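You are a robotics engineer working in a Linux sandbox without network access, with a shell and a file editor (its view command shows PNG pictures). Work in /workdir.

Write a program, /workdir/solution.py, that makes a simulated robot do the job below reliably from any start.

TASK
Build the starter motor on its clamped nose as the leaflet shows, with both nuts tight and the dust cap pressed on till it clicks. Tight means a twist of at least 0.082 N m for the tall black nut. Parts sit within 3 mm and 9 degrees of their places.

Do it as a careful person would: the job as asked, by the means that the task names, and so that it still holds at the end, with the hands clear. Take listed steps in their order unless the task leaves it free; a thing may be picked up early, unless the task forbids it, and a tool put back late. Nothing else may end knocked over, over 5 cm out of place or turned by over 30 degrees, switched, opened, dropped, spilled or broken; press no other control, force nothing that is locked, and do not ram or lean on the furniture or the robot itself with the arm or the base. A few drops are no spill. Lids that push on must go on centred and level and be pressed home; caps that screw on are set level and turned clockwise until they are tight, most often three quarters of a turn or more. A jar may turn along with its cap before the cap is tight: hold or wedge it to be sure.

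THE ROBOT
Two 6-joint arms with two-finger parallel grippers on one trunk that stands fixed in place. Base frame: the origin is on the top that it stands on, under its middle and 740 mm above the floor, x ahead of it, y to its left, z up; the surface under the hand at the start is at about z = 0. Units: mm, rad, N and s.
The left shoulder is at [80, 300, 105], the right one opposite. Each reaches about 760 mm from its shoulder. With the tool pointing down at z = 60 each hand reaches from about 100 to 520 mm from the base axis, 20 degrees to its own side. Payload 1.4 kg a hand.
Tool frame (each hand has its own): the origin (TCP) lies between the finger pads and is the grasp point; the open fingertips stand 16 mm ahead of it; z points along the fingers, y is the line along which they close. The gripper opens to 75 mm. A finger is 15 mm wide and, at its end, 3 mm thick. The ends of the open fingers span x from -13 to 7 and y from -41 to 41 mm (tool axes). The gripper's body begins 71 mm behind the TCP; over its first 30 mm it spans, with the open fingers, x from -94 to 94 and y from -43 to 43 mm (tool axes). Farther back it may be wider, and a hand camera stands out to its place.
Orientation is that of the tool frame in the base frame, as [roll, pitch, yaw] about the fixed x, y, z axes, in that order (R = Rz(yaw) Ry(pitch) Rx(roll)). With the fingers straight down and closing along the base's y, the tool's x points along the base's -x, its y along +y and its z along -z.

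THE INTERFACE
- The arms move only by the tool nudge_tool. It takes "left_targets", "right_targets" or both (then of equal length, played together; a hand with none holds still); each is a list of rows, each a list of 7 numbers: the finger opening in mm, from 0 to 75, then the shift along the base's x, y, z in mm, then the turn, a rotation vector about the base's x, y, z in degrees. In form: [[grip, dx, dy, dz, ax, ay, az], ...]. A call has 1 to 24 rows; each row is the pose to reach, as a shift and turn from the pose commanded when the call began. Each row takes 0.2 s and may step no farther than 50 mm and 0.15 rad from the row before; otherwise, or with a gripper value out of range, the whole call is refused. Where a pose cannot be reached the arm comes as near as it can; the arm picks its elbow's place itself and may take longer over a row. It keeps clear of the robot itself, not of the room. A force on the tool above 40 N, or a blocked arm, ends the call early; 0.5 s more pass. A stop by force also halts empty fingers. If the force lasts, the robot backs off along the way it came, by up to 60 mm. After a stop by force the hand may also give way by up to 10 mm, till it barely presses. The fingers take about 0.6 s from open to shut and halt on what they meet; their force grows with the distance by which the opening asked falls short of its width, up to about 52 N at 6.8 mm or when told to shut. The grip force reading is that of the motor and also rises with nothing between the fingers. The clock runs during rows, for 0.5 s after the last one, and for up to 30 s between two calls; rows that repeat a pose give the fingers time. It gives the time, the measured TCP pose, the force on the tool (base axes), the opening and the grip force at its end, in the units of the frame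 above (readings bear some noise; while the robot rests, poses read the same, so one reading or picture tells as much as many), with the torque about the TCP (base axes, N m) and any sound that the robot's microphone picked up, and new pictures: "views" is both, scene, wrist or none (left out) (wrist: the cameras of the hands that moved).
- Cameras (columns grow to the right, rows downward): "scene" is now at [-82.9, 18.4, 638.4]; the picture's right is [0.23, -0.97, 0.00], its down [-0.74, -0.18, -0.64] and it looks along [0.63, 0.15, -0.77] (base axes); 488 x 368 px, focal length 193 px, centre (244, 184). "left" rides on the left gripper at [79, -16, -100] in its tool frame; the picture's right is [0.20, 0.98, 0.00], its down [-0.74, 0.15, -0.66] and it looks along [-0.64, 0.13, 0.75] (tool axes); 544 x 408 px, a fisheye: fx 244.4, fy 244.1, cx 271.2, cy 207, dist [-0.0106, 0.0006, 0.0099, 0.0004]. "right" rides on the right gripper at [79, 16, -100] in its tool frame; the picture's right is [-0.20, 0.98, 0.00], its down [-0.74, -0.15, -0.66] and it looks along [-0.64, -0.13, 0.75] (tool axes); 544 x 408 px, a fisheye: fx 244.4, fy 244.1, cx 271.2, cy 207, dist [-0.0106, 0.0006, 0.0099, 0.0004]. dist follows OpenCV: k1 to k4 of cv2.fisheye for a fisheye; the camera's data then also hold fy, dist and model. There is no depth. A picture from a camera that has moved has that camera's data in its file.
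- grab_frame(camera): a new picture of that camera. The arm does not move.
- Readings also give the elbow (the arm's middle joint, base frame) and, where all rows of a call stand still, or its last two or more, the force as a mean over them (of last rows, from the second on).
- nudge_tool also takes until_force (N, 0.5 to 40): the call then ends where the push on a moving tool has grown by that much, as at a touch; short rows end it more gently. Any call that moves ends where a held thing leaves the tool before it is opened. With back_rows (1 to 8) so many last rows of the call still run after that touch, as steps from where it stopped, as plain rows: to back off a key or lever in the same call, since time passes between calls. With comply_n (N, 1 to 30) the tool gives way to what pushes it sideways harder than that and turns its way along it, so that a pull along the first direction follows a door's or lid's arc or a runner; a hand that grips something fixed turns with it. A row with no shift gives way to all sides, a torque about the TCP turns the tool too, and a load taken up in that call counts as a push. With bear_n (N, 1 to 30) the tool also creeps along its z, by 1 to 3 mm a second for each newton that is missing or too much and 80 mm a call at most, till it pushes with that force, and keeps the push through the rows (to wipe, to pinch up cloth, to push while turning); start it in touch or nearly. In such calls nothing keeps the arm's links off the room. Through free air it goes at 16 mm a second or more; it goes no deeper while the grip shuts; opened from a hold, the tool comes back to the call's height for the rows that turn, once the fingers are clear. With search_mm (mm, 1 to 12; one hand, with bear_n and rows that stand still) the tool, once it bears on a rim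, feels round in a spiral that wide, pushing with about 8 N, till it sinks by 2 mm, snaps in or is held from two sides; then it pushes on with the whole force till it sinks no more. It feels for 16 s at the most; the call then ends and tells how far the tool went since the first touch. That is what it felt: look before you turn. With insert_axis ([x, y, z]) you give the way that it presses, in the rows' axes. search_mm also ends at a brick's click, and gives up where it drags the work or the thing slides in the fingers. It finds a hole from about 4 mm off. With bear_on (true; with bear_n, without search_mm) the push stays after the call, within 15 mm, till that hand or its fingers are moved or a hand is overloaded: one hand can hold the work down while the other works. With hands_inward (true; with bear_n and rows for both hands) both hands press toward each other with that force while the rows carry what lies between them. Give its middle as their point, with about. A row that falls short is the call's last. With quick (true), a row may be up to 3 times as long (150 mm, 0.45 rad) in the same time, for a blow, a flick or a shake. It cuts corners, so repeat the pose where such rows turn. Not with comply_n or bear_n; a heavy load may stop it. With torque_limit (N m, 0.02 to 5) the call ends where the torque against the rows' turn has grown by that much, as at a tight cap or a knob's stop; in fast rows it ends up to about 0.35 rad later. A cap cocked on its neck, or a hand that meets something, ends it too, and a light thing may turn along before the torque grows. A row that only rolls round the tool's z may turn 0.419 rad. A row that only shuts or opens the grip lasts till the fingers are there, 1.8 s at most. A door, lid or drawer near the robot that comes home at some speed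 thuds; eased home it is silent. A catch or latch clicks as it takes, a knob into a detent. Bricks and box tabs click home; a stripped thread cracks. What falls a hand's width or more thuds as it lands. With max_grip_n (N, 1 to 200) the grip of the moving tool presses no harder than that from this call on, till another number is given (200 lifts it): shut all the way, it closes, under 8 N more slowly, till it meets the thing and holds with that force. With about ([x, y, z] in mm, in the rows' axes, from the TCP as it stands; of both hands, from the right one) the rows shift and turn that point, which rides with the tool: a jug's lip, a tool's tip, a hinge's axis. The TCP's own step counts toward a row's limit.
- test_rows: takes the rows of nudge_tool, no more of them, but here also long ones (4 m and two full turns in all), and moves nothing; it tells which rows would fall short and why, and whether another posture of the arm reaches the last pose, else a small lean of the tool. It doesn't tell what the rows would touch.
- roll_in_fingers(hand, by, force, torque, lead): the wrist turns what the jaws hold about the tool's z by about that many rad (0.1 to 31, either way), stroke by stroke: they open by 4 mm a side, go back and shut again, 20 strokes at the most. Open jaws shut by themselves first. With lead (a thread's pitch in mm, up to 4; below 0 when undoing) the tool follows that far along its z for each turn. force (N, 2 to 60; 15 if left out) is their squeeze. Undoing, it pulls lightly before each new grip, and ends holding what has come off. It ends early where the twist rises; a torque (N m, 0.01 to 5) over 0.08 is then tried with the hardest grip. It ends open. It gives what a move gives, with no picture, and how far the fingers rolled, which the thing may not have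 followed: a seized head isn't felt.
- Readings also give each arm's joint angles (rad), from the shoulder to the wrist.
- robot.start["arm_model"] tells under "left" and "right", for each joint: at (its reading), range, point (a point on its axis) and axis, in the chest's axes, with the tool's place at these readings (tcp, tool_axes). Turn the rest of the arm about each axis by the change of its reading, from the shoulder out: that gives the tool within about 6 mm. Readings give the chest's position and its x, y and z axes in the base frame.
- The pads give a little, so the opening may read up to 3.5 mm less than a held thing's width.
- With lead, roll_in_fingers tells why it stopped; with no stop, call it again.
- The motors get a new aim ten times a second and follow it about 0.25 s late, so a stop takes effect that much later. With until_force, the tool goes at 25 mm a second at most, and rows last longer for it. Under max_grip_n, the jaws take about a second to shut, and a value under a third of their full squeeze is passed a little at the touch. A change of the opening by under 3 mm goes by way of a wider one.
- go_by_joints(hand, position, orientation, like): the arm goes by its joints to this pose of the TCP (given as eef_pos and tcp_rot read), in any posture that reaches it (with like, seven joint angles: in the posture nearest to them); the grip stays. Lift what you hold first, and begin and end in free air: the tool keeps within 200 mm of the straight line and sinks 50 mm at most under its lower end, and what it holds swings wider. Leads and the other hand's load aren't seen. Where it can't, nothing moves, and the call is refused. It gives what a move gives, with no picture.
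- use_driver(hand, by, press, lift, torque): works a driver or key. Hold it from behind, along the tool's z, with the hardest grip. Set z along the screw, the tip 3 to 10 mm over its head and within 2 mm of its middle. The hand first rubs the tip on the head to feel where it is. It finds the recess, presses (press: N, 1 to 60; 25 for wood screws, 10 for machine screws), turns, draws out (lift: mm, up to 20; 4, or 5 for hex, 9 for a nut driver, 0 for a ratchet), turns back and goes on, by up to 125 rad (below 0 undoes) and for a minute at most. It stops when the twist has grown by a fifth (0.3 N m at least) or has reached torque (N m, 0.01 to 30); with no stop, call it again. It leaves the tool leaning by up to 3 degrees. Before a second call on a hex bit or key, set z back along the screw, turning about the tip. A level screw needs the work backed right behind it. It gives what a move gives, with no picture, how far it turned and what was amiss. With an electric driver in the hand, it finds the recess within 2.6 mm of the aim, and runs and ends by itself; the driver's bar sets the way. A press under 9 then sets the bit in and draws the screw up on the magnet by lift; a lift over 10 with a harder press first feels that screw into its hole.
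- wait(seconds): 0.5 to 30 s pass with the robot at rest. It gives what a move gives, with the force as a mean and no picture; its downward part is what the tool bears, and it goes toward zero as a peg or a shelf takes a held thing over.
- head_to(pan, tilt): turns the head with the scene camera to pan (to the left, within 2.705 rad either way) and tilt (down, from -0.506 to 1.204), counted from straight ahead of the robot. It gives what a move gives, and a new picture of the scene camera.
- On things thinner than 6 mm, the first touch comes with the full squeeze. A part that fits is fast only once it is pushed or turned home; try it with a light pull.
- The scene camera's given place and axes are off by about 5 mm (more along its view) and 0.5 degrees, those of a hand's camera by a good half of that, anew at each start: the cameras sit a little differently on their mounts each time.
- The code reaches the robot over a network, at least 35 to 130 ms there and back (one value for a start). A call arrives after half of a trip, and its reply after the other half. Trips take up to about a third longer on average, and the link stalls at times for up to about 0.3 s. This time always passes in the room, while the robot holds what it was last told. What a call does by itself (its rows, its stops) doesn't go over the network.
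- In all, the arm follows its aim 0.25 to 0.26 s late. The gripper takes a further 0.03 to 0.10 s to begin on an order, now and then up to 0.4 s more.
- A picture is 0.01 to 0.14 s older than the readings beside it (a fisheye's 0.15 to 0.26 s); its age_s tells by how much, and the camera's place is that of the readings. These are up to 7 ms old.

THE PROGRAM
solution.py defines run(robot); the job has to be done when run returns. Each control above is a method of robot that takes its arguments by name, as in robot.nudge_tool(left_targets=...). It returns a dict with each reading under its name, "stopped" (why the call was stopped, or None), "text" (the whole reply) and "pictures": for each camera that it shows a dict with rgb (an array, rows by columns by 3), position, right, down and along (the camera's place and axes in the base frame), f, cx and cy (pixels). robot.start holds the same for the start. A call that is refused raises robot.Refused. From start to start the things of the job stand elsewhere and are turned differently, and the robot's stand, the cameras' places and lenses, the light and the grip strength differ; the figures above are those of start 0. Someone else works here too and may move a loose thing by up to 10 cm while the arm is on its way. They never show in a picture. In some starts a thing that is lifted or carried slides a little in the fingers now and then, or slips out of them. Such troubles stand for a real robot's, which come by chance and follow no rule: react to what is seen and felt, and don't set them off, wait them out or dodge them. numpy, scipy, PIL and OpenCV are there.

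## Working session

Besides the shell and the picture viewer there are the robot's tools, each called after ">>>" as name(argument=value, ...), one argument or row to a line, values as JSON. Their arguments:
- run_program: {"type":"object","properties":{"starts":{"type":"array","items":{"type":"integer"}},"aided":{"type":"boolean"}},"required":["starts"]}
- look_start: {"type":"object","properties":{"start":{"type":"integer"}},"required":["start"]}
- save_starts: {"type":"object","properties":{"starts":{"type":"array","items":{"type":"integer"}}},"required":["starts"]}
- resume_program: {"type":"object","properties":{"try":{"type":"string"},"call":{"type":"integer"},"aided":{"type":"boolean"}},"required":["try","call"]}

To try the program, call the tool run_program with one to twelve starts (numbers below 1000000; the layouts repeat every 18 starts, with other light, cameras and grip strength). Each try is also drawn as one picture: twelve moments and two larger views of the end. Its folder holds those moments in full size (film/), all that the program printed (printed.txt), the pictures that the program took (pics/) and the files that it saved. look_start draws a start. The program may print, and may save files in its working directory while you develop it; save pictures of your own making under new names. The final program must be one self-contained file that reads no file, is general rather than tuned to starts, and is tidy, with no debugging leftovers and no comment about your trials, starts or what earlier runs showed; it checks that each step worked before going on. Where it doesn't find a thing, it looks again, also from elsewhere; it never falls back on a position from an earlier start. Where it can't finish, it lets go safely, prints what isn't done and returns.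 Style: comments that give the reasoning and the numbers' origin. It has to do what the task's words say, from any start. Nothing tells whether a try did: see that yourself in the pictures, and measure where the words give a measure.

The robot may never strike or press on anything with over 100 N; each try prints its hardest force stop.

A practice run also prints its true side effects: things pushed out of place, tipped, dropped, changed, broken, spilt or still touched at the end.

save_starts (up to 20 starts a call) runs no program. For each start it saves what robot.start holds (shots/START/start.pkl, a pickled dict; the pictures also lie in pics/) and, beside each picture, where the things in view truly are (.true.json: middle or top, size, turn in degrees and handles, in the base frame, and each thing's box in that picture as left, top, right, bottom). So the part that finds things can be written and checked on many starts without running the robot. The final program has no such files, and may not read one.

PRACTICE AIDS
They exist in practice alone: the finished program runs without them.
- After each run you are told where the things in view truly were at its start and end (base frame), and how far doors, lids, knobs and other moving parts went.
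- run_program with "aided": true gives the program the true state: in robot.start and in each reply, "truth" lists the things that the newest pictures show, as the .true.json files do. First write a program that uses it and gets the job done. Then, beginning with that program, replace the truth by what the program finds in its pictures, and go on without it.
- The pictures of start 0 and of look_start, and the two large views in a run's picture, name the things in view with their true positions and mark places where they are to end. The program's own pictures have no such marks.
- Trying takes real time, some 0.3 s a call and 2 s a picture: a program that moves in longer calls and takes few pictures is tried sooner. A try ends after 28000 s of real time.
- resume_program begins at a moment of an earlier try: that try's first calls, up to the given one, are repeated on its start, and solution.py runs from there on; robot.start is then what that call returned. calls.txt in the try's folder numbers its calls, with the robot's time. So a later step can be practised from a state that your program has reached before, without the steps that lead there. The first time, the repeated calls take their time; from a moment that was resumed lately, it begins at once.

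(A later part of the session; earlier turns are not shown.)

```bash
cd /workdir/dev; wc src/*; cat src/a_geometry.py src/b_shapes.py src/c_parts.py
```

```text
   215   1143   8907 src/a_geometry.py
   133    796   6592 src/b_shapes.py
   108    703   6194 src/c_parts.py
   218   1375  11508 src/d_views.py
   142    879   7248 src/e_fit.py
   116    833   6419 src/f_find.py
   244   1358  11958 src/g_arm.py
   161   1243   8657 src/h_plan.py
   218   1313  10717 src/i_fit.py
   129    691   6217 src/j_nut.py
   306   1613  15753 src/k_job.py
  1990  11947 100170 total
"""Builds the starter motor on its clamped nose.

The arms read their own pose only to about a centimetre, while the parts fit with half a
millimetre of play. So the program first calibrates both arms on the mottled bench top and maps
it, and from then on steers by the hand cameras: outline models of the part and of the motor are
fitted to the same picture, and the hand makes good the difference. Touch tells how deep a part
went. Lengths are in mm and angles in rad; a pose is a 4x4 matrix in the frame of the map, whose
plane z = 0 is the bench top.
"""
import itertools
from collections import namedtuple

import cv2
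import numpy as np
from scipy.spatial import ConvexHull, KDTree
from scipy.spatial.transform import Rotation

# ---------------------------------------------------------------------------------------------
# Poses
# ---------------------------------------------------------------------------------------------
X, Y, Z = 0, 1, 2
DEG = np.pi / 180


def shift(x=0.0, y=0.0, z=0.0):
    """A translation; arrays give a stack of poses, here and in the functions below."""
    pose = np.tile(np.eye(4), np.broadcast(x, y, z).shape + (1, 1))
    pose[..., X, 3], pose[..., Y, 3], pose[..., Z, 3] = x, y, z
    return pose


def turn(axis, angle):
    pose = np.tile(np.eye(4), np.shape(angle) + (1, 1))
    i, j = (axis + 1) % 3, (axis + 2) % 3
    pose[..., i, i] = pose[..., j, j] = np.cos(angle)
    pose[..., j, i] = np.sin(angle)
    pose[..., i, j] = -pose[..., j, i]
    return pose


def inverse(pose):
    return np.linalg.inv(pose)


def apply(pose, points):
    return np.asarray(points, float) @ pose[:3, :3].T + pose[:3, 3]


def from_vector(vector):
    """The pose for a shift and a rotation vector."""
    pose = shift(*vector[:3])
    pose[:3, :3] = cv2.Rodrigues(np.array(vector[3:], float))[0]
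    return pose


def difference(to, start):
    """Shift and rotation vector, in the map's axes, that lead from one pose to another."""
    rotation = to[..., :3, :3] @ np.swapaxes(start[..., :3, :3], -1, -2)
    return np.concatenate([to[..., :3, 3] - start[..., :3, 3],
                           Rotation.from_matrix(rotation).as_rotvec()], -1)


def moved(pose, step):
    """The reverse of difference()."""
    return about(pose[:3, 3], from_vector(step)) @ pose


def about(point, move):
    """The same move with its turn taken about a point."""
    return shift(*point) @ move @ shift(*-point)


def length(vectors):
    return np.linalg.norm(vectors, axis=-1)


def unit(vectors):
    return vectors / (length(vectors)[..., None] + 1e-12)


def yaw_of(pose):
    return np.arctan2(pose[Y, X], pose[X, X])


def tilt_of(pose):
    return np.arccos(np.clip(pose[Z, Z], -1, 1))


def hand_pose(heading, lean):
    """Fingers down, their tips swung toward the heading by the lean; the camera trails."""
    return turn(Z, heading) @ turn(Y, np.pi - lean)


# ---------------------------------------------------------------------------------------------
# Kinematics. The lengths and ranges are those of robot.start["arm_model"], restated for the
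# arm stretched straight up, so that both arms share them.
# ---------------------------------------------------------------------------------------------
SHOULDER = np.array([60.1, 300.0, 105.0])
AXES = (Z, Y, Y, Y, X, Z)
LINKS = shift([20.2, 0, -60, 0, 0, 44.05], 0, [0, 264, 244.8, 73.9, 0, 166.35])
JOINT_MIN = np.array([-2.583, -1.536, 0.035, -1.536, -1.536, -2.059])
JOINT_MAX = np.array([2.583, 2.059, 3.054, 1.536, 1.536, 2.059])


def chain(base, joints):
    """The frames at the six joints and, last, that of the tool."""
    frames = [np.broadcast_to(base, joints.shape[:-1] + (4, 4))]
    for i, axis in enumerate(AXES):
        frames.append(frames[-1] @ turn(axis, joints[..., i]) @ LINKS[i])
    return np.stack(frames, -3)


def solve_joints(base, tool):
    """Joint angles for a tool pose, elbow up; NaN beyond the arm's length.

    The last two axes meet in the plane of the arm, which leaves a planar two-link problem."""
    wrist = inverse(base) @ tool @ inverse(LINKS[5])
    swing = np.arctan2(wrist[..., Y, 3], wrist[..., X, 3])
    wrist = inverse(LINKS[0]) @ turn(Z, -swing) @ wrist
    pitch = np.arctan2(wrist[..., X, Z], wrist[..., Z, Z]) % (2 * np.pi)
    out = wrist[..., X, 3] - LINKS[3, Z, 3] * np.sin(pitch)
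    up = wrist[..., Z, 3] - LINKS[3, Z, 3] * np.cos(pitch)
    upper, fore = length(LINKS[1:3, :3, 3])
    with np.errstate(invalid="ignore"):
        bend = np.arccos((out ** 2 + up ** 2 - upper ** 2 - fore ** 2) / (2 * upper * fore))
    shoulder = np.arctan2(out, up) - np.arctan2(fore * np.sin(bend), upper + fore * np.cos(bend))
    elbow = bend - np.arctan2(LINKS[2, X, 3], LINKS[2, Z, 3])
    return np.stack([swing, shoulder, elbow, pitch - shoulder - elbow,
                     -np.arcsin(np.clip(wrist[..., Y, Z], -1, 1)),
                     np.arctan2(wrist[..., Y, X], wrist[..., Y, Y])], -1)


def gravity_torques(joints):
    """N m on each joint, for rough link masses; the calibration scales their effect."""
    frames = chain(np.eye(4), joints)
    at = frames[:, :3, 3]
    centres = np.vstack([(at[:5] + at[1:6]) / 2, apply(frames[6], [-25, 0, -95])])
    weights = np.outer([0, 1.3, 0.9, 0.46, 0.37, 0.8], [0, 0, -9.81e-3])
    return np.array([np.cross(centres[i:] - at[i], weights[i:]).sum(0) @ frames[i, :3, axis]
                     for i, axis in enumerate(AXES)])


class ArmModel:
    """Where an arm truly is, given its readings.

    Its errors: zero offsets of the joints, the seat of the base, the seat of the camera, the
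    joints' give per N m, and the slack of the wrist joints, which falls to the loaded side."""
    OFFSET, BASE, MOUNT, GIVE, SLACK = (slice(i, i + 6) for i in range(0, 30, 6))
    USUAL = np.r_[np.zeros(6), 0, 0, 0, 0, -0.015, 0, np.zeros(6),
                  0, 0.0007, 0.0003, 0.0037, 0.002, 0.002, 0, 0, 0, [0.0023] * 3]
    SPREAD = np.r_[0.025, 0.01, 0.01, 0.025, 0.025, 0.025, 2, 2, 2, 0.006, 0.006, 0,
                   [2.5] * 3, [0.003] * 3, 0, 0.0003, 0.0003, [0.0015] * 3, 0, 0, 0, [0.001] * 3]
    # What no calibration removes: above all the first joint's slack, which gravity doesn't load.
    SCATTER = np.array([0.0022, 0.0008, 0.0008, 0.001, 0.0015, 0.0015])

    def __init__(self, side, mount):
        self.nominal_base = shift(*SHOULDER * (1, 1 if side == "left" else -1, 1))
        self.nominal_mount = mount
        self.errors = self.USUAL.copy()
        self.doubt = np.diag(self.SPREAD)       # columns: the errors' one-sigma directions

    def base(self, errors=None):
        return self.nominal_base @ from_vector((self.errors if errors is None else errors)[self.BASE])

    def mount(self, errors=None):
        return self.nominal_mount @ from_vector((self.errors if errors is None else errors)[self.MOUNT])

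    def bend(self, torques, errors):
        return (errors[self.OFFSET] + errors[self.GIVE] * torques
                + errors[self.SLACK] * np.tanh(torques / 0.1))

    def true_joints(self, read):
        return read + self.bend(gravity_torques(read), self.errors)

    def read_joints(self, true):
        guess = true - self.errors[self.OFFSET]
        return true - self.bend(gravity_torques(guess), self.errors)

    def camera(self, read, scatter=0.0):
        return chain(self.base(), self.true_joints(read) + scatter)[6] @ self.mount()

    def camera_doubt(self, read):
        """How the camera moves for one sigma of each doubt, and then of each joint's scatter."""
        small = 1e-3
        torques = gravity_torques(read)
        trials = self.errors + small * np.vstack([self.doubt.T, np.zeros((6, len(self.errors)))])
        joints = np.array([read + self.bend(torques, errors) for errors in trials])
        joints[-6:] += small * np.diag(self.SCATTER)
        tools = chain(np.array([self.base(errors) for errors in trials]), joints)[:, 6]
        cameras = tools @ np.array([self.mount(errors) for errors in trials])
        return difference(cameras, self.camera(read)).T / small


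class Lens:
    """OpenCV's fisheye model."""

    def __init__(self, picture):
        self.focal = np.array([picture["f"], picture["fy"]])
        self.centre = np.array([picture["cx"], picture["cy"]])
        self.stretch = np.r_[picture["dist"][::-1], 1]

    def project(self, points):
        radius = np.hypot(points[..., X], points[..., Y]) + 1e-9
        angle = np.arctan2(radius, points[..., Z])
        scale = angle * np.polyval(self.stretch, angle ** 2) / radius
        return points[..., :2] * scale[..., None] * self.focal + self.centre

    def rays(self, pixels):
        flat = (pixels - self.centre) / self.focal
        angle = radius = length(flat)
        for _ in range(6):
            angle = radius / np.polyval(self.stretch, angle ** 2)
        return np.concatenate([unit(flat) * np.sin(angle)[..., None], np.cos(angle)[..., None]], -1)


# ---------------------------------------------------------------------------------------------
# Shapes
# ---------------------------------------------------------------------------------------------
class Solid:
    """A convex body."""

    def __init__(self, corners):
        self.corners = np.array(corners, float)
        planes = np.unique(ConvexHull(self.corners).equations.round(5), axis=0)
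        self.normals, self.offsets = planes[:, :3].T, planes[:, 3]
        self.low, self.high = self.corners.min(0), self.corners.max(0)

    def distance(self, points):
        """Never more than the true distance; negative inside."""
        return (points @ self.normals + self.offsets).max(-1)

    def crossing(self, points, eye):
        """At which fractions of their way the lines from the points to the eye enter and leave."""
        rate = (eye - points) @ self.normals + 1e-9
        at = -(points @ self.normals + self.offsets + 0.03) / rate
        return np.where(rate < 0, at, 0).max(1).clip(0), np.where(rate > 0, at, 1).min(1)

    def hides(self, points, eye):
        return np.less(*self.crossing(points, eye))


def block(xs, ys, zs):
    return list(itertools.product(xs, ys, zs))


def outline(circles, count):
    """Corners of the convex line round some circles (x, y, radius), counter-clockwise."""
    circles = np.array(circles, float)
    angles = (np.arange(count) + 0.01) * 2 * np.pi / count
    outward = np.c_[np.cos(angles), np.sin(angles)]
    touched = circles[(outward @ circles[:, :2].T + circles[:, 2]).argmax(1)]
    corners = touched[:, :2] + touched[:, 2:] * outward
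    return corners[length(corners - np.roll(corners, 1, 0)) > 1e-6]


def along_outline(circles, spacing, z):
    """Evenly spaced points on that line at the height z, and its directions there."""
    corners = outline(circles, 120)
    corners = np.c_[corners, np.full(len(corners), z)]
    sides = np.roll(corners, -1, 0) - corners
    run = np.r_[0, np.cumsum(length(sides))]
    count = max(6, round(run[-1] / spacing))
    places = (np.arange(count) + 0.5) * run[-1] / count
    side = np.searchsorted(run, places) - 1
    return corners[side] + unit(sides[side]) * (places - run[side])[:, None], unit(sides[side])


class Prism(Solid):
    """An upright prism round some circles, with round holes. A bare number stands for a circle
    about the axis; marks are the radii of rings that show on its top."""

    def __init__(self, circles, bottom, top, holes=(), marks=(), show_foot=True, show_rim=True, spacing=None):
        self.circles = np.array([(0, 0, circles)] if np.isscalar(circles) else circles, float)
        self.holes = [(0, 0, hole) if np.isscalar(hole) else hole for hole in holes]
        self.bottom, self.top, self.show_rim = bottom, top, show_rim
        self.rim = outline(self.circles, 120)
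        super().__init__([(*corner, z) for corner in outline(self.circles, 24) for z in (bottom, top)])
        self.spacing = spacing or np.clip(length(self.high - self.low) / 35, 0.8, 3)
        self.width = np.ptp(self.corners @ self.normals[:, abs(self.normals[Z]) < 0.5], axis=0).min()
        lines = [(self.circles, top, 1, 1), (self.circles, bottom, 1, -1)][:show_rim * (1 + show_foot)]
        lines += [([hole], z, -1, up) for hole in self.holes for z, up in ((top, 1), (bottom, -1))]
        lines += [([(0, 0, mark)], top, 0, 1) for mark in marks]
        rows = [np.zeros((0, 10))]
        for line, z, outward, up in lines:
            points, directions = along_outline(line, self.spacing, z)
            rows.append(np.c_[points, directions, outward * np.cross(directions, [0, 0, 1]),
                              np.full(len(points), up)])
        self.points, self.directions, self.wall_normals, self.up = np.split(np.vstack(rows), [3, 6, 9], 1)

    def hides(self, points, eye):
        crossings = self.crossing(points, eye)
        hidden = np.less(*crossings)
        ends = np.array([points + (eye - points) * at[:, None] for at in crossings])
        for *centre, radius in self.holes:
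            hidden &= length(ends[..., :2] - centre).max(0) > radius + 0.03
        return hidden

    def edges(self, eye):
        """Points on its edges and contour as seen from the eye, and the lines' directions."""
        if length(eye) > 150 * self.width:          # under two pixels wide
            return np.zeros((2, 0, 3))
        sight = eye - self.points
        # Where a wall looks thinner than about four pixels, its crease blurs into the contour.
        crease = ((sight * self.wall_normals).sum(1) > 0) & (sight[:, Z] * self.up[:, 0] > 0)
        thin = (self.top - self.bottom) * (sight * self.wall_normals).sum(1) < 0.015 * length(sight) ** 2
        uprights = self.rim
        if self.circles[0, 2] > 0:
            spokes = self.rim - eye[:2]
            ahead = spokes.mean(0)
            bearing = np.arctan2(spokes @ (-ahead[Y], ahead[X]), spokes @ ahead)
            uprights = self.rim[[bearing.argmin(), bearing.argmax()]]
        heights = np.arange(self.bottom + 1, self.top - 0.9, self.spacing) if self.show_rim else []
        walls = np.c_[np.repeat(uprights, len(heights), 0), np.tile(heights, len(uprights))]
        keep = ~(crease & thin)
        return (np.vstack([self.points[keep], walls]),
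                np.vstack([self.directions[keep], np.tile([0, 0, 1.0], (len(walls), 1))]))

    def skin(self):
        """Points on its wall, some 5 mm apart, to keep the hand away from."""
        heights = np.linspace(self.top, self.bottom, 1 + int((self.top - self.bottom + 2) / 6))
        return np.vstack([along_outline(self.circles, 5, z)[0] for z in heights])


STUD = 36.0     # from the motor's axis to either stud, along the x of the nose


def at_studs(radius):
    return [(STUD, 0, radius), (-STUD, 0, radius)]


def flange(radius, ear):
    return [(0, 0, radius)] + at_studs(ear)


def rectangle(xs, ys, angle=0.0):
    return apply(turn(Z, angle), block(xs, ys, [0]))


def hand_solids(gap, mount):
    """The fingers, the gripper's body, its motor and the camera on its stalk, in tool axes."""
    finger = np.array(block((-6, 6), (0, 2.5), [16]) + block((-83, 7), (0, 24), [-58])
                      + block((-83, 7), (0, 6), [-70])) + (0, gap / 2, 0)
    motor = [(*corner, z) for corner in outline([(-44, 0, 34)], 8) for z in (-90, -200)]
    camera = [*apply(mount, block((-10, 10), (-10, 10), (-22, -1))), *block([-20], (-8, 8), (-135, -115))]
    return [Solid(finger), Solid(finger * (1, -1, 1)), Solid(block((-94, 8), (-44, 44), (-92, -67))),
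            Solid(motor), Solid(camera)]


# ---------------------------------------------------------------------------------------------
# The parts. Sizes and colours were measured in close pictures. Each stands on z = 0 the way up
# that it goes in.
# ---------------------------------------------------------------------------------------------
class Kind:
    """What a part looks like.

    paint:    the ranges of lightness, warmth and greenness (see TONES) of its telling colour
    share:    how much of the part shows that colour, at the least
    clarity:  how clear its outline is; polished round sides mirror the bench and fade into it
    level:    the height at which the colour lies, if not half way up
    symmetry: how often it repeats round its axis; 0 if it is round
    rack:     what it is laid out on, and how high"""

    def __init__(self, name, prisms, paint=None, share=0.65, clarity=1.0, level=None, symmetry=0, rack=None):
        self.name, self.prisms, self.symmetry, self.rack = name, prisms, symmetry, rack
        self.paint, self.share, self.clarity = paint, share, clarity
        corners = np.vstack([prism.corners for prism in prisms])
        self.hull = corners[ConvexHull(corners).vertices]
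        self.height = corners[:, Z].max()
        self.radius = length(corners[:, :2]).max()
        self.middle = np.array([0, 0, self.height / 2])
        self.mark = self.middle if level is None else np.array([0, 0, level])
        self.size = length(corners - self.middle).max()
        self.skin = np.vstack([prism.skin() for prism in prisms])

    def painted(self, tones):
        low, high = np.transpose(self.paint)
        return cv2.inRange(np.float32(tones), low, high) > 0

    def rests(self):
        """The ways that it can rest on the bench, with its colour over the origin; usual ones first."""
        poses = [shift(z=self.rack[1])] if self.rack else []
        poses.append(np.eye(4))
        if self.height > 1.5 * self.radius and self is not NOSE:
            for roll in [0] + [np.pi / 2] * (self.symmetry == 2):
                lying = turn(Y, np.pi / 2) @ turn(Z, roll) @ shift(*-self.mark)
                poses.append(shift(z=-apply(lying, self.hull)[:, Z].min()) @ lying)
        return poses


BRUSH_ANGLES = np.array([45, 135, 225, 315]) * DEG
BRUSH_HOLDER = [((12.2, 24.5), (4.45, 5.75)), ((12.2, 24.5), (-5.75, -4.45)), ((23.2, 24.5), (-4.45, 4.45))]
HEXAGON = [(6.9 * np.cos(angle), 6.9 * np.sin(angle), 0) for angle in np.arange(6) * 60 * DEG]

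PEG = Kind("peg", [Prism(5.5, 0, 14), Prism(2.5, 14, 17)])
GASKET_REST = Kind("gasket rest", [Prism(rectangle((-46, 46), (-20, 20)), 0, 11)])
HOLDER = Kind("armature holder", [Prism(rectangle((-30, 30), (-30, 30)), 0, 32, [5.1])],
              [(-0.25, 0.4), (0.5, 0.9), (0, 0.1)], level=32, symmetry=4)
NOSE = Kind("nose", [Prism(rectangle((-62, 62), (-45, 45)), 0, 6), Prism(30, 6, 22),
                     Prism(24, 22, 48, [5.1], show_foot=False), Prism(flange(28.6, 8.3), 44, 50, [14]),
                     Prism(19.2, 50, 53, [14]), Prism(15, 48, 53, [13.2], show_rim=False),
                     *(Prism([stud], 50, 144) for stud in at_studs(2.75))],
            [(-1.3, -0.1), (-0.45, -0.15), (-0.06, 0.01)], share=0.1, level=6, symmetry=2)
LARGE_BEARING = Kind("large black bearing", [Prism(12.85, 0.2, 9.9, [5.4], [7.2, 10.7])],
                     [(-1.4, 0.5), (0.005, 0.09), (-0.035, -0.004)], share=0.45, level=9)
GASKET = Kind("green starter gasket", [Prism(flange(28.1, 7.6), 0, 2, [20.6, *at_studs(3.4)])],
              [(-1, 0.5), (-0.3, 0.4), (0.15, 0.7)], symmetry=2, rack=(GASKET_REST, 11))
ARMATURE = Kind("starter armature", [Prism(4.7, 0, 27), Prism(14, 27, 71, show_rim=False),
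                                     Prism(18.7, 35.4, 58.7), Prism(9.9, 72, 86, show_foot=False),
                                     Prism(6, 86, 87, show_foot=False), Prism(3.75, 87, 107, show_foot=False)],
                [(-1.3, 0.6), (0.3, 1.4), (-0.35, -0.1)], share=0.4, clarity=0.7, level=66)
CAN = Kind("black magnet can", [Prism(27, 0, 50, [20.3])], [(-4, -0.6), (-0.15, 0.1), (-0.08, 0.08)])
PLATE = Kind("brown brush plate", [Prism(flange(28.6, 7.7), 0, 3, [11, *at_studs(3.3)]),
                                   *(Prism(rectangle(*wall, angle), 3, 9, spacing=3)
                                     for angle in BRUSH_ANGLES for wall in BRUSH_HOLDER)],
             [(-1.2, 0.1), (0.4, 1.1), (-0.12, 0.15)], share=0.5, symmetry=2)
BRUSH = Kind("carbon brush", [Prism(rectangle((-5.9, 5.9), (-3.9, 3.9)), 0, 14.8)],
             [(-1.9, -0.3), (0.075, 0.26), (-0.08, 0)], share=0.45, symmetry=2)
RED_WASHER = Kind("red thrust washer", [Prism(8.9, 0, 2, [4.25])],
                  [(-0.9, 0.3), (0.35, 1), (-0.5, -0.17)], rack=(PEG, 14))
COVER = Kind("alloy end cover", [Prism(28.5, 0, 19, [4.7]), Prism(flange(28.5, 9), 19, 23, [4.7, *at_studs(3.3)]),
                                 Prism(13.5, 23, 26.5, [11.6])],
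             [(0.08, 0.9), (0, 0.11), (-0.03, 0.01)], level=23, symmetry=2)
SMALL_BEARING = Kind("small blue bearing", [Prism(10.85, 0.2, 8.9, [4.3], [6.2, 8.65])],
                     [(-0.6, 0.5), (-0.9, -0.1), (-0.16, -0.03)], share=0.4, level=9)
WASHER = Kind("steel stud washer", [Prism(8.35, 0, 2, [3.5])],
              [(-0.1, 1), (0.04, 0.25), (-0.03, 0.02)], share=0.45, rack=(PEG, 14))
NUT = Kind("tall black nut", [Prism(HEXAGON, 0, 11, [3.15])],
           [(-3, -0.5), (-0.16, 0.06), (-0.07, 0.04)], share=0.45, symmetry=6)
CAP = Kind("orange dust cap", [Prism(16.4, 0, 13.5)], [(-1.6, 0.3), (0.95, 2.6), (-0.14, 0.25)])
BARE_METAL = (LARGE_BEARING, COVER, WASHER)


class Thing:
    def __init__(self, kind, pose):
        self.kind, self.pose = kind, pose

    @property
    def middle(self):
        return apply(self.pose, self.kind.middle)

    @property
    def lying(self):
        return bool(tilt_of(self.pose) > 0.8)

    @property
    def skin(self):
        return apply(self.pose, self.kind.skin)

    def turned(self, angle):
        return Thing(self.kind, self.pose @ turn(Z, angle))

    def distance(self, points):
        points = apply(inverse(self.pose), points)
        return np.min([prism.distance(points) for prism in self.kind.prisms], 0)
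```

```bash
cd /workdir/dev; cat src/d_views.py src/e_fit.py src/f_find.py
```

```text
# ---------------------------------------------------------------------------------------------
# Pictures, and calibration on the bench top
# ---------------------------------------------------------------------------------------------
MAP_LOW, MAP_HIGH = np.array([-96.0, -720.0]), np.array([768.0, 720.0])    # all within reach
# Lightness, warmth (red over blue) and greenness, from the logarithms of red, green and blue.
# Shading and exposure change only the first; a colour cast adds a constant to the others.
TONES = np.float32([[1 / 3, 1 / 3, 1 / 3], [1, 0, -1], [-0.5, 1, -0.5]])


def map_grid(cell, z=0.0):
    """The middles of the map's cells, indexed by x, then y."""
    xs, ys = (np.arange(low + cell / 2, high, cell) for low, high in zip(MAP_LOW, MAP_HIGH))
    return np.stack(np.broadcast_arrays(xs[:, None], ys, z), -1)


def blur(image, sigma):
    image = np.asarray(image, np.float32)
    if sigma < 8:
        return cv2.GaussianBlur(image, (0, 0), sigma)
    small = cv2.resize(image, None, fx=0.25, fy=0.25, interpolation=cv2.INTER_AREA)
    return cv2.resize(blur(small, sigma / 4), image.shape[1::-1])


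def grown(mask, cells):
    """The mask, grown by so many cells or, below zero, shrunk."""
    disc = cv2.getStructuringElement(cv2.MORPH_ELLIPSE, (2 * abs(cells) + 1,) * 2)
    return (cv2.dilate if cells > 0 else cv2.erode)(mask.astype(np.uint8), disc) > 0


def sample(image, pixels, how=cv2.INTER_LINEAR):
    """The image's values at a 2-D array of pixel positions; zero outside it."""
    return cv2.remap(image, pixels.astype(np.float32), None, how)


def camera_pose(picture):
    pose = shift(*picture["position"])
    axes = np.array([picture[axis] for axis in ("right", "down", "along")]).T
    pose[:3, :3] = Rotation.from_matrix(axes).as_matrix()
    return pose


def edge_field(rgb):
    """The direction across the picture's edges as (cos, sin) of twice its angle, times up to 100
    for a clear edge. In clutter it averages to nothing."""
    image = blur(rgb, 0.6)
    across, down = (cv2.Sobel(image, -1, *order, scale=1 / 8) for order in ((1, 0), (0, 1)))
    energy = (across ** 2 + down ** 2).sum(2)
    field = np.dstack([(across ** 2 - down ** 2).sum(2), 2 * (across * down).sum(2)])
    return (100 * field / (cv2.dilate(energy, np.ones((3, 3))) + 40)[..., None]).astype(np.int8)


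class View:
    """A hand camera's picture and the best estimate of where it was taken."""

    def __init__(self, picture, model, gap):
        self.rgb = np.ascontiguousarray(picture["rgb"])
        self.lens, self.model, self.gap = Lens(picture), model, gap
        self.read = solve_joints(model.nominal_base, camera_pose(picture) @ inverse(model.nominal_mount))
        self.pose = model.camera(self.read)
        self.hand = hand_solids(gap, model.nominal_mount)[:4]
        self.clear = self.clear_pixels(margin=6).astype(np.uint8)
        self.tones = self.bench = None
        self.edges = edge_field(self.rgb)

    @property
    def eye(self):
        return self.pose[:3, 3]

    @property
    def tool(self):
        return self.pose @ inverse(self.model.mount())

    def project(self, points):
        return self.lens.project(apply(inverse(self.pose), points))

    def clear_pixels(self, margin):
        """The pixels inside the image circle that the hand doesn't cover."""
        step = 4
        rows, columns = self.rgb.shape[:2]
        pixels = np.stack(np.meshgrid(np.arange(1.5, columns, step), np.arange(1.5, rows, step)), -1)
        mount = self.model.mount()
        far = apply(mount, 500 * self.lens.rays(pixels.reshape(-1, 2)))
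        covered = np.any([solid.hides(far, mount[:3, 3]) for solid in self.hand], 0)
        covered = covered.reshape(pixels.shape[:2]) | (length(pixels - self.lens.centre) > columns / 2)
        return ~grown(np.kron(covered, np.ones((step, step), bool)), margin)

    def sees(self, points):
        pixels = self.project(points).reshape(1, -1, 2)
        return sample(self.clear, pixels, cv2.INTER_NEAREST).reshape(np.shape(points)[:-1]) > 0

    def raw_tones(self):
        return cv2.transform(np.log(blur(self.rgb, 0.8) + 4), TONES)

    def find_bench(self, tint):
        """Marks the pixels that show bare bench, and restates the tones as against the bench's.

        The bench's warmth varies by about 0.015; that of the greyest part lies 0.06 above it."""
        tones = self.raw_tones() - np.float32([0, *tint])
        bench = (self.clear > 0) & (abs(tones[..., 1]) < 0.035) & (abs(tones[..., 2]) < 0.02)
        tones[..., 0] -= np.median(tones[bench if bench.sum() > 500 else self.clear > 0, 0])
        bench = grown(bench & (abs(tones[..., 0] + 0.15) < 0.5), -1)[..., None]
        tones -= blur(tones * bench, 20) / (blur(bench[..., 0], 20)[..., None] + 0.01)
        self.tones = tones.astype(np.float16)
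        self.bench = (self.clear > 0) & (abs(tones + (0.1, 0, 0)) < (0.35, 0.04, 0.025)).all(2)

    def ground_pixels(self, cell, z=0.0):
        """Where the map's cells show in the picture, and how many mm a pixel spans there."""
        coarse = map_grid(6, z)
        size = ((MAP_HIGH - MAP_LOW)[::-1] / cell).round().astype(int)
        grain = length(coarse - self.eye) ** 2 / max(self.eye[Z] - z, 1) / self.lens.focal[0]
        return (cv2.resize(self.project(coarse).astype(np.float32), size),
                cv2.resize(grain.astype(np.float32), size))

    def texture(self, cell, rough):
        """The bench's mottling seen from straight above, and its sharpness (zero if unseen).

        A rough match may use the low things on the bench too, which show from farther off."""
        bench = grown(self.bench, -1)
        mask = grown(grown(bench, 24), -24) & self.clear if rough else grown(grown(bench, 3), -6)
        pixels, grain = self.ground_pixels(cell)
        seen = (sample(mask.astype(np.uint8), pixels, cv2.INTER_NEAREST) > 0) & (grain < 1.9 * cell)
        tones = self.tones.astype(np.float32).clip(-0.3, 0.3)
        shade = sample(blur(tones[..., 0] - tones[..., 1], 0.4 * cell / grain.min()), pixels) * seen
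        fine, broad = (blur(shade, sigma) / (blur(seen, sigma) + 1e-4) for sigma in (0.9, 4.5))
        return (128 + 900 * (fine - broad) * seen).clip(0, 255).astype(np.uint8), seen / grain


def best_match(image, patch):
    """The offset of the patch from the middle of the image, in cells; None if it isn't there."""
    scores = cv2.matchTemplate(image, patch, cv2.TM_CCOEFF_NORMED)
    i, j = np.unravel_index(scores.argmax(), scores.shape)
    if scores[i, j] < 0.62 or min(i, j) == 0 or max(i, j) == len(scores) - 1:
        return None
    near = scores[i - 1:i + 2, j - 1:j + 2].astype(float)
    twist = (near[0, 0] + near[2, 2] - near[0, 2] - near[2, 0]) / 4
    curvature = np.array([[near[:, 1] @ (1, -2, 1), twist], [twist, near[1] @ (1, -2, 1)]])
    if np.linalg.det(curvature) < 0.05 * np.trace(curvature) ** 2 + 1e-9:       # a mere line
        return None
    slope = np.array([near[2, 1] - near[0, 1], near[1, 2] - near[1, 0]]) / 2
    return np.array([i, j]) - len(scores) // 2 - np.linalg.solve(curvature, slope)


def match_textures(views, cell, search):
    """Spots of the bench seen in two views: the two views' numbers and the rays to each spot."""
    half, reach = 13, round(search / cell)
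    spots = np.argwhere(np.ones(map_grid(cell * half).shape[:2])) * half
    images, sharpness = [], []
    for view in views:
        image, sharp = view.texture(cell, rough=search > 20)
        whole = cv2.blur(np.float32(sharp > 0), (2 * half + 1,) * 2) > 0.85
        images.append(np.pad(image, half + reach, constant_values=128))
        sharpness.append((sharp * whole)[spots[:, 0], spots[:, 1]])
    pairs, cells = [], []
    for spot, sharp in zip(spots, np.transpose(sharpness)):
        first, *others = np.argsort(-sharp)[:max(1, np.count_nonzero(sharp))]
        window = tuple(slice(start, start + 2 * (half + reach) + 1) for start in spot)
        for other in others:
            offset = best_match(images[other][window], images[first][window][reach:-reach, reach:-reach])
            if offset is not None:
                pairs.append((first, other))
                cells.append((spot, spot + offset))
    pairs = np.array(pairs, int).reshape(-1, 2)
    ground = np.pad(MAP_LOW + (np.reshape(cells, (-1, 2, 2)) + 0.5) * cell, ((0, 0), (0, 0), (0, 1)))
    poses = np.array([view.pose for view in views])[pairs]
    return pairs, np.einsum("nkji,nkj->nki", poses[..., :3, :3], ground - poses[..., :3, 3])


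def calibrate(views, passes):
    """Adjusts the arms' errors and the views' places till they agree on the bench's mottling.

    Each pass gives the size of a cell, how far to search and the error to expect of a match."""
    models = list(dict.fromkeys(view.model for view in views))
    priors = [model.errors for model in models]
    size = len(ArmModel.USUAL)
    shared = np.arange(size * len(models)).reshape(-1, size)
    own = shared.size + np.arange(6 * len(views)).reshape(-1, 6)
    unknowns = np.zeros(shared.size + own.size)
    information = np.eye(len(unknowns))
    effects = np.zeros((len(views), 6, len(unknowns)))
    for cell, search, error in passes:
        for view, effect, columns in zip(views, effects, own):
            effect[:, np.r_[shared[models.index(view.model)], columns]] = view.model.camera_doubt(view.read)
        pairs, rays = match_textures(views, cell, search)
        if len(pairs) < 6:
            break
        for tolerance in np.geomspace(max(search / 2, error), error, 7):
            poses = np.array([view.pose for view in views])[pairs]
            sight = np.einsum("nkij,nkj->nki", poses[..., :3, :3], rays)
            sight *= -poses[..., Z, 3:] / sight[..., Z:]
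            ground = poses[..., :2, 3] + sight[..., :2]
            misses = ground[:, 0] - ground[:, 1]
            slide = np.eye(3)[:2] - sight[..., :2, None] / sight[..., Z:, None] * (0, 0, 1)
            slopes = np.zeros((len(pairs), 2, len(views), 6))
            for end, sign in enumerate((1, -1)):
                slopes[np.arange(len(pairs)), :, pairs[:, end]] = sign * np.concatenate(
                    [slide[:, end], np.cross(sight[:, end, None], slide[:, end])], -1)
            weights = np.repeat(1 / error / (1 + (length(misses) / tolerance) ** 2), 2)
            slopes = slopes.reshape(len(weights), -1) * weights[:, None]
            effect = effects.reshape(-1, len(unknowns))
            information = np.eye(len(unknowns)) + effect.T @ (slopes.T @ slopes) @ effect
            gradient = unknowns + effect.T @ (slopes.T @ (misses.ravel() * weights))
            unknowns -= np.linalg.solve(information, gradient)
            for model, prior, columns in zip(models, priors, shared):
                model.errors = prior + model.doubt @ unknowns[columns]
            for view, columns in zip(views, own):
                view.pose = view.model.camera(view.read, ArmModel.SCATTER * unknowns[columns])
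    for model, columns in zip(models, shared):
        model.doubt = model.doubt @ np.linalg.cholesky(inverse(information)[np.ix_(columns, columns)])


def bench_tint(views):
    """The bench's warmth and greenness in one camera: it fills most of the space before the robot."""
    ground = map_grid(12).reshape(-1, 3)
    ground = ground[(abs(ground[:, :2] - (290, 0)) < (150, 300)).all(1)]
    tones = [sample(view.raw_tones(), view.project(ground)[None])[0, view.sees(ground)] for view in views]
    return np.median(np.vstack(tones), 0)[1:]


# ---------------------------------------------------------------------------------------------
# Fitting outlines to pictures
# ---------------------------------------------------------------------------------------------
def unhidden(points, eye, solids, pose):
    """Which of the points the eye sees past some solids."""
    points, eye = apply(inverse(pose), points), apply(inverse(pose), eye)
    sight = unit(points - eye)
    seen = np.ones(len(points), bool)
    for solid in solids:
        middle, size = (solid.low + solid.high) / 2, length(solid.high - solid.low) / 2
        near = np.flatnonzero(seen & ((sight @ (middle - eye)) ** 2 > length(middle - eye) ** 2 - size ** 2))
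        if len(near):
            seen[near] = ~solid.hides(points[near], eye)
    return seen


def in_sight(view, points, things):
    """Which of the points show in the view, a good millimetre clear of the fingers' outline."""
    pixels = view.project(points)
    seen = (length(pixels - view.lens.centre) < view.rgb.shape[1] / 2 - 8) & (
        abs(pixels[:, Y] - len(view.rgb) / 2) < len(view.rgb) / 2 - 4)
    for side in (-1.2, 1.2):
        seen[seen] = unhidden(points[seen], view.eye, view.hand, view.tool @ shift(0.6, side, 0.6))
    for thing in things:
        seen[seen] = unhidden(points[seen], view.eye, thing.kind.prisms, thing.pose)
    return seen


def visible_edges(view, things, others):
    points, directions = [], []
    for thing in things:
        for prism in thing.kind.prisms:
            at, along = prism.edges(apply(inverse(thing.pose), view.eye))
            points.append(apply(thing.pose, at))
            directions.append(along @ thing.pose[:3, :3].T)
    points, directions = np.vstack(points), np.vstack(directions)
    seen = in_sight(view, points, [*things, *others])
    return points[seen], directions[seen]


def picture_normals(view, points, directions):
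    pixels = view.project(points)
    return pixels, unit(view.project(points + 0.01 * directions) - pixels)[..., ::-1] * (1, -1)


def scan(things, views, shifts, others=()):
    """How well the things' outlines lie on edges (1 at best) for each of these shifts."""
    total, count = np.zeros(len(shifts)), 5
    for view in views:
        points, directions = visible_edges(view, things, others)
        every = 1 + len(points) // 400
        points, directions = points[::every], directions[::every]
        if len(points):
            pixels, normals = picture_normals(view, points, directions)
            across, down = normals.T
            # Lines that fall together in the picture count as one.
            weights = 1 / KDTree(pixels).query_ball_point(pixels, 2, return_length=True)
            field = sample(np.float32(view.edges), view.project(points + shifts[:, None])) / 100
            total += (field[..., 0] * (across ** 2 - down ** 2) + field[..., 1] * 2 * across * down) @ weights
            count += weights.sum()
    return total / count


def best_pose(kind, poses, views, shifts, others, tolls=0.0):
    """Of these poses under these shifts, the one that scores best after its toll."""
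    scores = np.array([scan([Thing(kind, pose)], views, shifts, others) for pose in poses])
    i, j = np.unravel_index((scores - tolls).argmax(), scores.shape)
    return shift(*shifts[j]) @ poses[i]


def score(things, views, others):
    return scan(things, views, np.zeros((1, 3)), others)[0]


def disc(radius, step):
    """A square grid of level shifts within a radius, the nearest first."""
    line = step * np.arange(-int(radius / step), int(radius / step) + 1)
    shifts = np.array(block(line, line, [0.0]))
    return shifts[np.argsort(length(shifts), kind="stable")][:np.sum(length(shifts) <= radius + 1e-6)]


def nearest_edges(image, pixels, normals, window):
    """How far along each normal the most likely edge lies, and its contrast."""
    steps = np.arange(-window - 1, window + 1.01, 0.5)
    profiles = sample(image, pixels[:, None] + normals[:, None] * steps[:, None], cv2.INTER_CUBIC)
    slopes = length(profiles[:, 2:] - profiles[:, :-2])
    before, here, after = slopes[:, :-2], slopes[:, 1:-1], slopes[:, 2:]
    merit = np.sqrt(here) * (here >= before) * (here >= after) * np.exp(-(steps[2:-2] / window) ** 2)
    best = np.arange(len(pixels)), merit.argmax(1)
    fraction = (before - after)[best] / ((before + after - 2 * here)[best] - 1e-6) / 4
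    return steps[2:-2][best[1]] + fraction.clip(-0.5, 0.5), here[best] * (merit[best] > 0)


def fit(things, views, centre, freedom, others=(), start=(0, 0, 0), windows=(3, 2.5, 2, 1.5, 1.5)):
    """The rigid move that lays the things' outlines on the pictures' edges.

    The columns of freedom are the shifts and turns about the centre that count as one sigma.
    The search begins at the shift start."""
    def move_by(step):
        return about(centre, from_vector(step))

    step = np.r_[start, 0, 0, 0]
    begun = [Thing(thing.kind, move_by(step) @ thing.pose) for thing in things]
    outlines = [(view, np.float32(view.rgb), *visible_edges(view, begun, others)) for view in views]
    for window in windows:
        rows = [np.zeros((0, 8))]
        move = move_by(step) @ shift(*-np.array(start))
        for view, image, points, directions in outlines:
            if len(points):
                points = apply(move, points)
                pixels, normals = picture_normals(view, points, directions @ move[:3, :3].T)
                by_shift = ((view.project(points[:, None] + 0.01 * np.eye(3)) - pixels[:, None])
                            @ normals[..., None])[..., 0] / 0.01
                slopes = np.c_[by_shift, np.cross(points - centre - step[:3], by_shift)]
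                offsets, contrast = nearest_edges(image, pixels, normals, window)
                rows.append(np.c_[slopes, offsets + slopes @ step, contrast])
        rows = np.vstack(rows)
        slopes, offsets, contrast = rows[:, :6], rows[:, 6], rows[:, 7]
        for _ in range(3):
            misses = (offsets - slopes @ step) / (0.4 * window)
            weights = contrast / np.hypot(contrast, 15) / (1 + misses ** 2)
            system = slopes @ freedom * weights[:, None]
            step = freedom @ np.linalg.solve(system.T @ system + np.eye(freedom.shape[1]),
                                             system.T @ (offsets * weights))
    return move_by(step)


def settle(thing, views, radius, others, any_turn):
    """Moves a thing that rests on the bench to where, nearby, it fits the views best."""
    nearest = min(length(view.eye - thing.middle) for view in views)
    shifts = disc(radius, nearest / 220)
    upright = tilt_of(thing.pose) < 0.1
    period = 2 * np.pi / max(1, thing.kind.symmetry if upright else 1)
    turnable = thing.kind.symmetry or not upright
    count = int(np.ceil(period * thing.kind.size * 50 / nearest + 2)) if any_turn and turnable else 1
    turns = about(apply(thing.pose, thing.kind.mark), turn(Z, np.arange(count) * period / count))
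    thing.pose = best_pose(thing.kind, turns @ thing.pose, views, shifts, others)
    for _ in range(2):
        freedom = np.diag([3, 3, 0, 0, 0, 0.3 * bool(turnable)])
        thing.pose = fit([thing], views, thing.middle, freedom, others, windows=(2.5, 2, 1.5)) @ thing.pose


# ---------------------------------------------------------------------------------------------
# Finding the parts, and whatever else stands on the bench
# ---------------------------------------------------------------------------------------------
# A part's likeness is mostly 0.35 to 0.75, and down to 0.2 where it is far off or half hidden;
# that of other things is under 0.15. What is only likely is looked at again from close by.
LIKELY, FOUND, CERTAIN = 0.15, 0.2, 0.33


def footprints(things, cell, margin):
    mask = np.zeros(map_grid(cell).shape[:2], np.uint8)
    for thing in things:
        cells = (apply(thing.pose, thing.kind.hull)[:, :2] - MAP_LOW) / cell
        cv2.fillConvexPoly(mask, cv2.convexHull(cells[:, ::-1].astype(np.int32)), 1)
    return grown(mask, int(np.ceil(margin / cell)))


def support(spot, things):
    """The height of what a part at this spot rests on: the nose's foot, the holder or the bench."""
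    tops = [thing.kind.prisms[0].top for thing in things
            if thing.kind in (NOSE, HOLDER) and thing.distance([*spot[:2], 1]) < 0]
    return max(tops, default=0)


def paint_share(thing, views, others):
    kind = thing.kind
    inner = apply(thing.pose, 0.75 * kind.skin[::1 + len(kind.skin) // 150] + 0.25 * kind.mark)
    shown = [kind.painted(sample(np.float32(view.tones), view.project(inner)[None]))
             [0, in_sight(view, inner, others)] for view in views]
    shown = np.concatenate(shown)
    return shown.sum() / (len(shown) + 1)


def likeness(thing, views, others):
    """Settles the thing on the pictures and tells how well outline and colour agree with them."""
    kind = thing.kind
    settle(thing, views, 2 + kind.size / 6, others, any_turn=True)
    return score([thing], views, others) / kind.clarity * min(1, paint_share(thing, views, others) / kind.share) ** 2


def shows(thing, view, others):
    """Whether a close view bears the thing out. From so low down, bare metal has no colour of its own."""
    kind = thing.kind
    return score([thing], [view], others) > FOUND * kind.clarity and (
        kind in BARE_METAL or paint_share(thing, [view], others) > kind.share / 4)


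def colour_spots(kind, views, z, allowed):
    """Where the views agree on a patch of the part's colour and size at this height, best first."""
    cell = 2 if kind.radius < 15 else 6
    votes, weights = 0, 0.05
    for view in views:
        pixels, grain = view.ground_pixels(cell, z)
        weight = sample(view.clear, pixels, cv2.INTER_NEAREST) / grain ** 2
        votes = votes + weight * sample(np.float32(kind.painted(view.tones)), pixels)
        weights = weights + weight
    radius = np.sqrt(ConvexHull(kind.hull[:, :2]).volume / np.pi) / cell
    line = np.arange(-int(1.6 * radius), int(1.6 * radius) + 1)
    out = np.hypot(line, line[:, None]) / radius
    inside, around = out <= 1, (out > 1.15) & (out < 1.6)
    patch = cv2.filter2D(votes / weights, -1, inside / inside.sum() - around / around.sum()) * allowed
    peaks = np.argwhere((patch == cv2.dilate(patch, np.uint8(inside))) & (patch > 0.25 * kind.share))
    return MAP_LOW + (peaks[np.argsort(-patch[tuple(peaks.T)])] + 0.5) * cell


def find(kind, count, views, known):
    """Up to so many parts of a kind that aren't among the known things."""
    cell = 2 if kind.radius < 15 else 6
    taken = footprints([thing for thing in known if thing.kind.paint and thing.kind not in (NOSE, HOLDER)], cell, 2)
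    mounts = (abs(abs(map_grid(cell)[..., :2]) - SHOULDER[:2]) < (60, 110)).all(2)      # with their bolts
    allowed = ~taken & ~mounts & (length(map_grid(cell) - known[0].middle) < 600 if known else True)
    found = {}
    for rest in kind.rests():
        for spot in colour_spots(kind, views, apply(rest, kind.mark)[Z], allowed)[:count + 11]:
            thing = Thing(kind, shift(*spot, support(spot, known)) @ rest)
            others = [other for other in known if length(other.middle - thing.middle) < 3 * other.kind.size]
            probes = apply(thing.pose, (kind.skin[::1 + len(kind.skin) // 12] + kind.mark) / 2)
            nearest = sorted(views, key=lambda view: length(view.eye - thing.middle))
            clear = list(itertools.islice((view for view in nearest
                                           if in_sight(view, probes, others).mean() > 0.7), 4))
            merit = likeness(thing, clear, others) if clear else 0
            rivals = [other for other in found if length(other.middle - thing.middle) < 1.3 * kind.size]
            if merit > max([LIKELY] + [found[other] for other in rivals]):
                found = {thing: merit, **{other: found[other] for other in found if other not in rivals}}
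            if sum(merit > CERTAIN for merit in found.values()) >= count:
                return sorted(found, key=found.get)[-count:]
    return sorted(found, key=found.get)[-count:]


def clutter(views, known):
    """Points on whatever else stands on the bench, such as the leaflets, the other kit and the
    arms' posts, and points where it is bare.

    Space is free where views see the bench through it. The wooden racks are low, so above them
    wood counts as bench. Beyond the bench's edge nothing stands."""
    cell = 6
    low = [np.float32(view.bench) for view in views]
    high = [np.float32(view.bench | grown(HOLDER.painted(view.tones), 2)) for view in views]
    points, filled = [], None
    for z in (0, 5, 10, 20, *range(30, 300, 15)):
        free, seen = 0, 0.3
        for view, bench in zip(views, low if z < 10 else high):
            pixels, grain = view.ground_pixels(cell, z)
            free = free + sample(bench, pixels) / grain
            seen = seen + sample(view.clear, pixels, cv2.INTER_NEAREST) / grain
        if filled is None:
            top = np.zeros(free.shape, np.uint8)
            cv2.fillConvexPoly(top, cv2.convexHull(np.argwhere(grown(free > 0.5 * seen, -2))[:, ::-1]), 1)
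            by_robot = length(abs(map_grid(cell)[..., :2]) - SHOULDER[:2]) < 130
            filled = grown(top, -1) & ~footprints(known, cell, 5) & ~by_robot
            bare = map_grid(cell)[grown(free > 0.5 * seen, -2) & grown(top, -12)]
        filled &= grown(grown(free < 0.12 * seen, 1), -1)
        points.append(map_grid(cell, z)[filled & ~grown(filled, -1)])
    posts = [Prism([(*SHOULDER[:2] * (1, side), 40)], 0, 140).skin() for side in (1, -1)]
    return np.vstack(points[1:] + posts), bare
```

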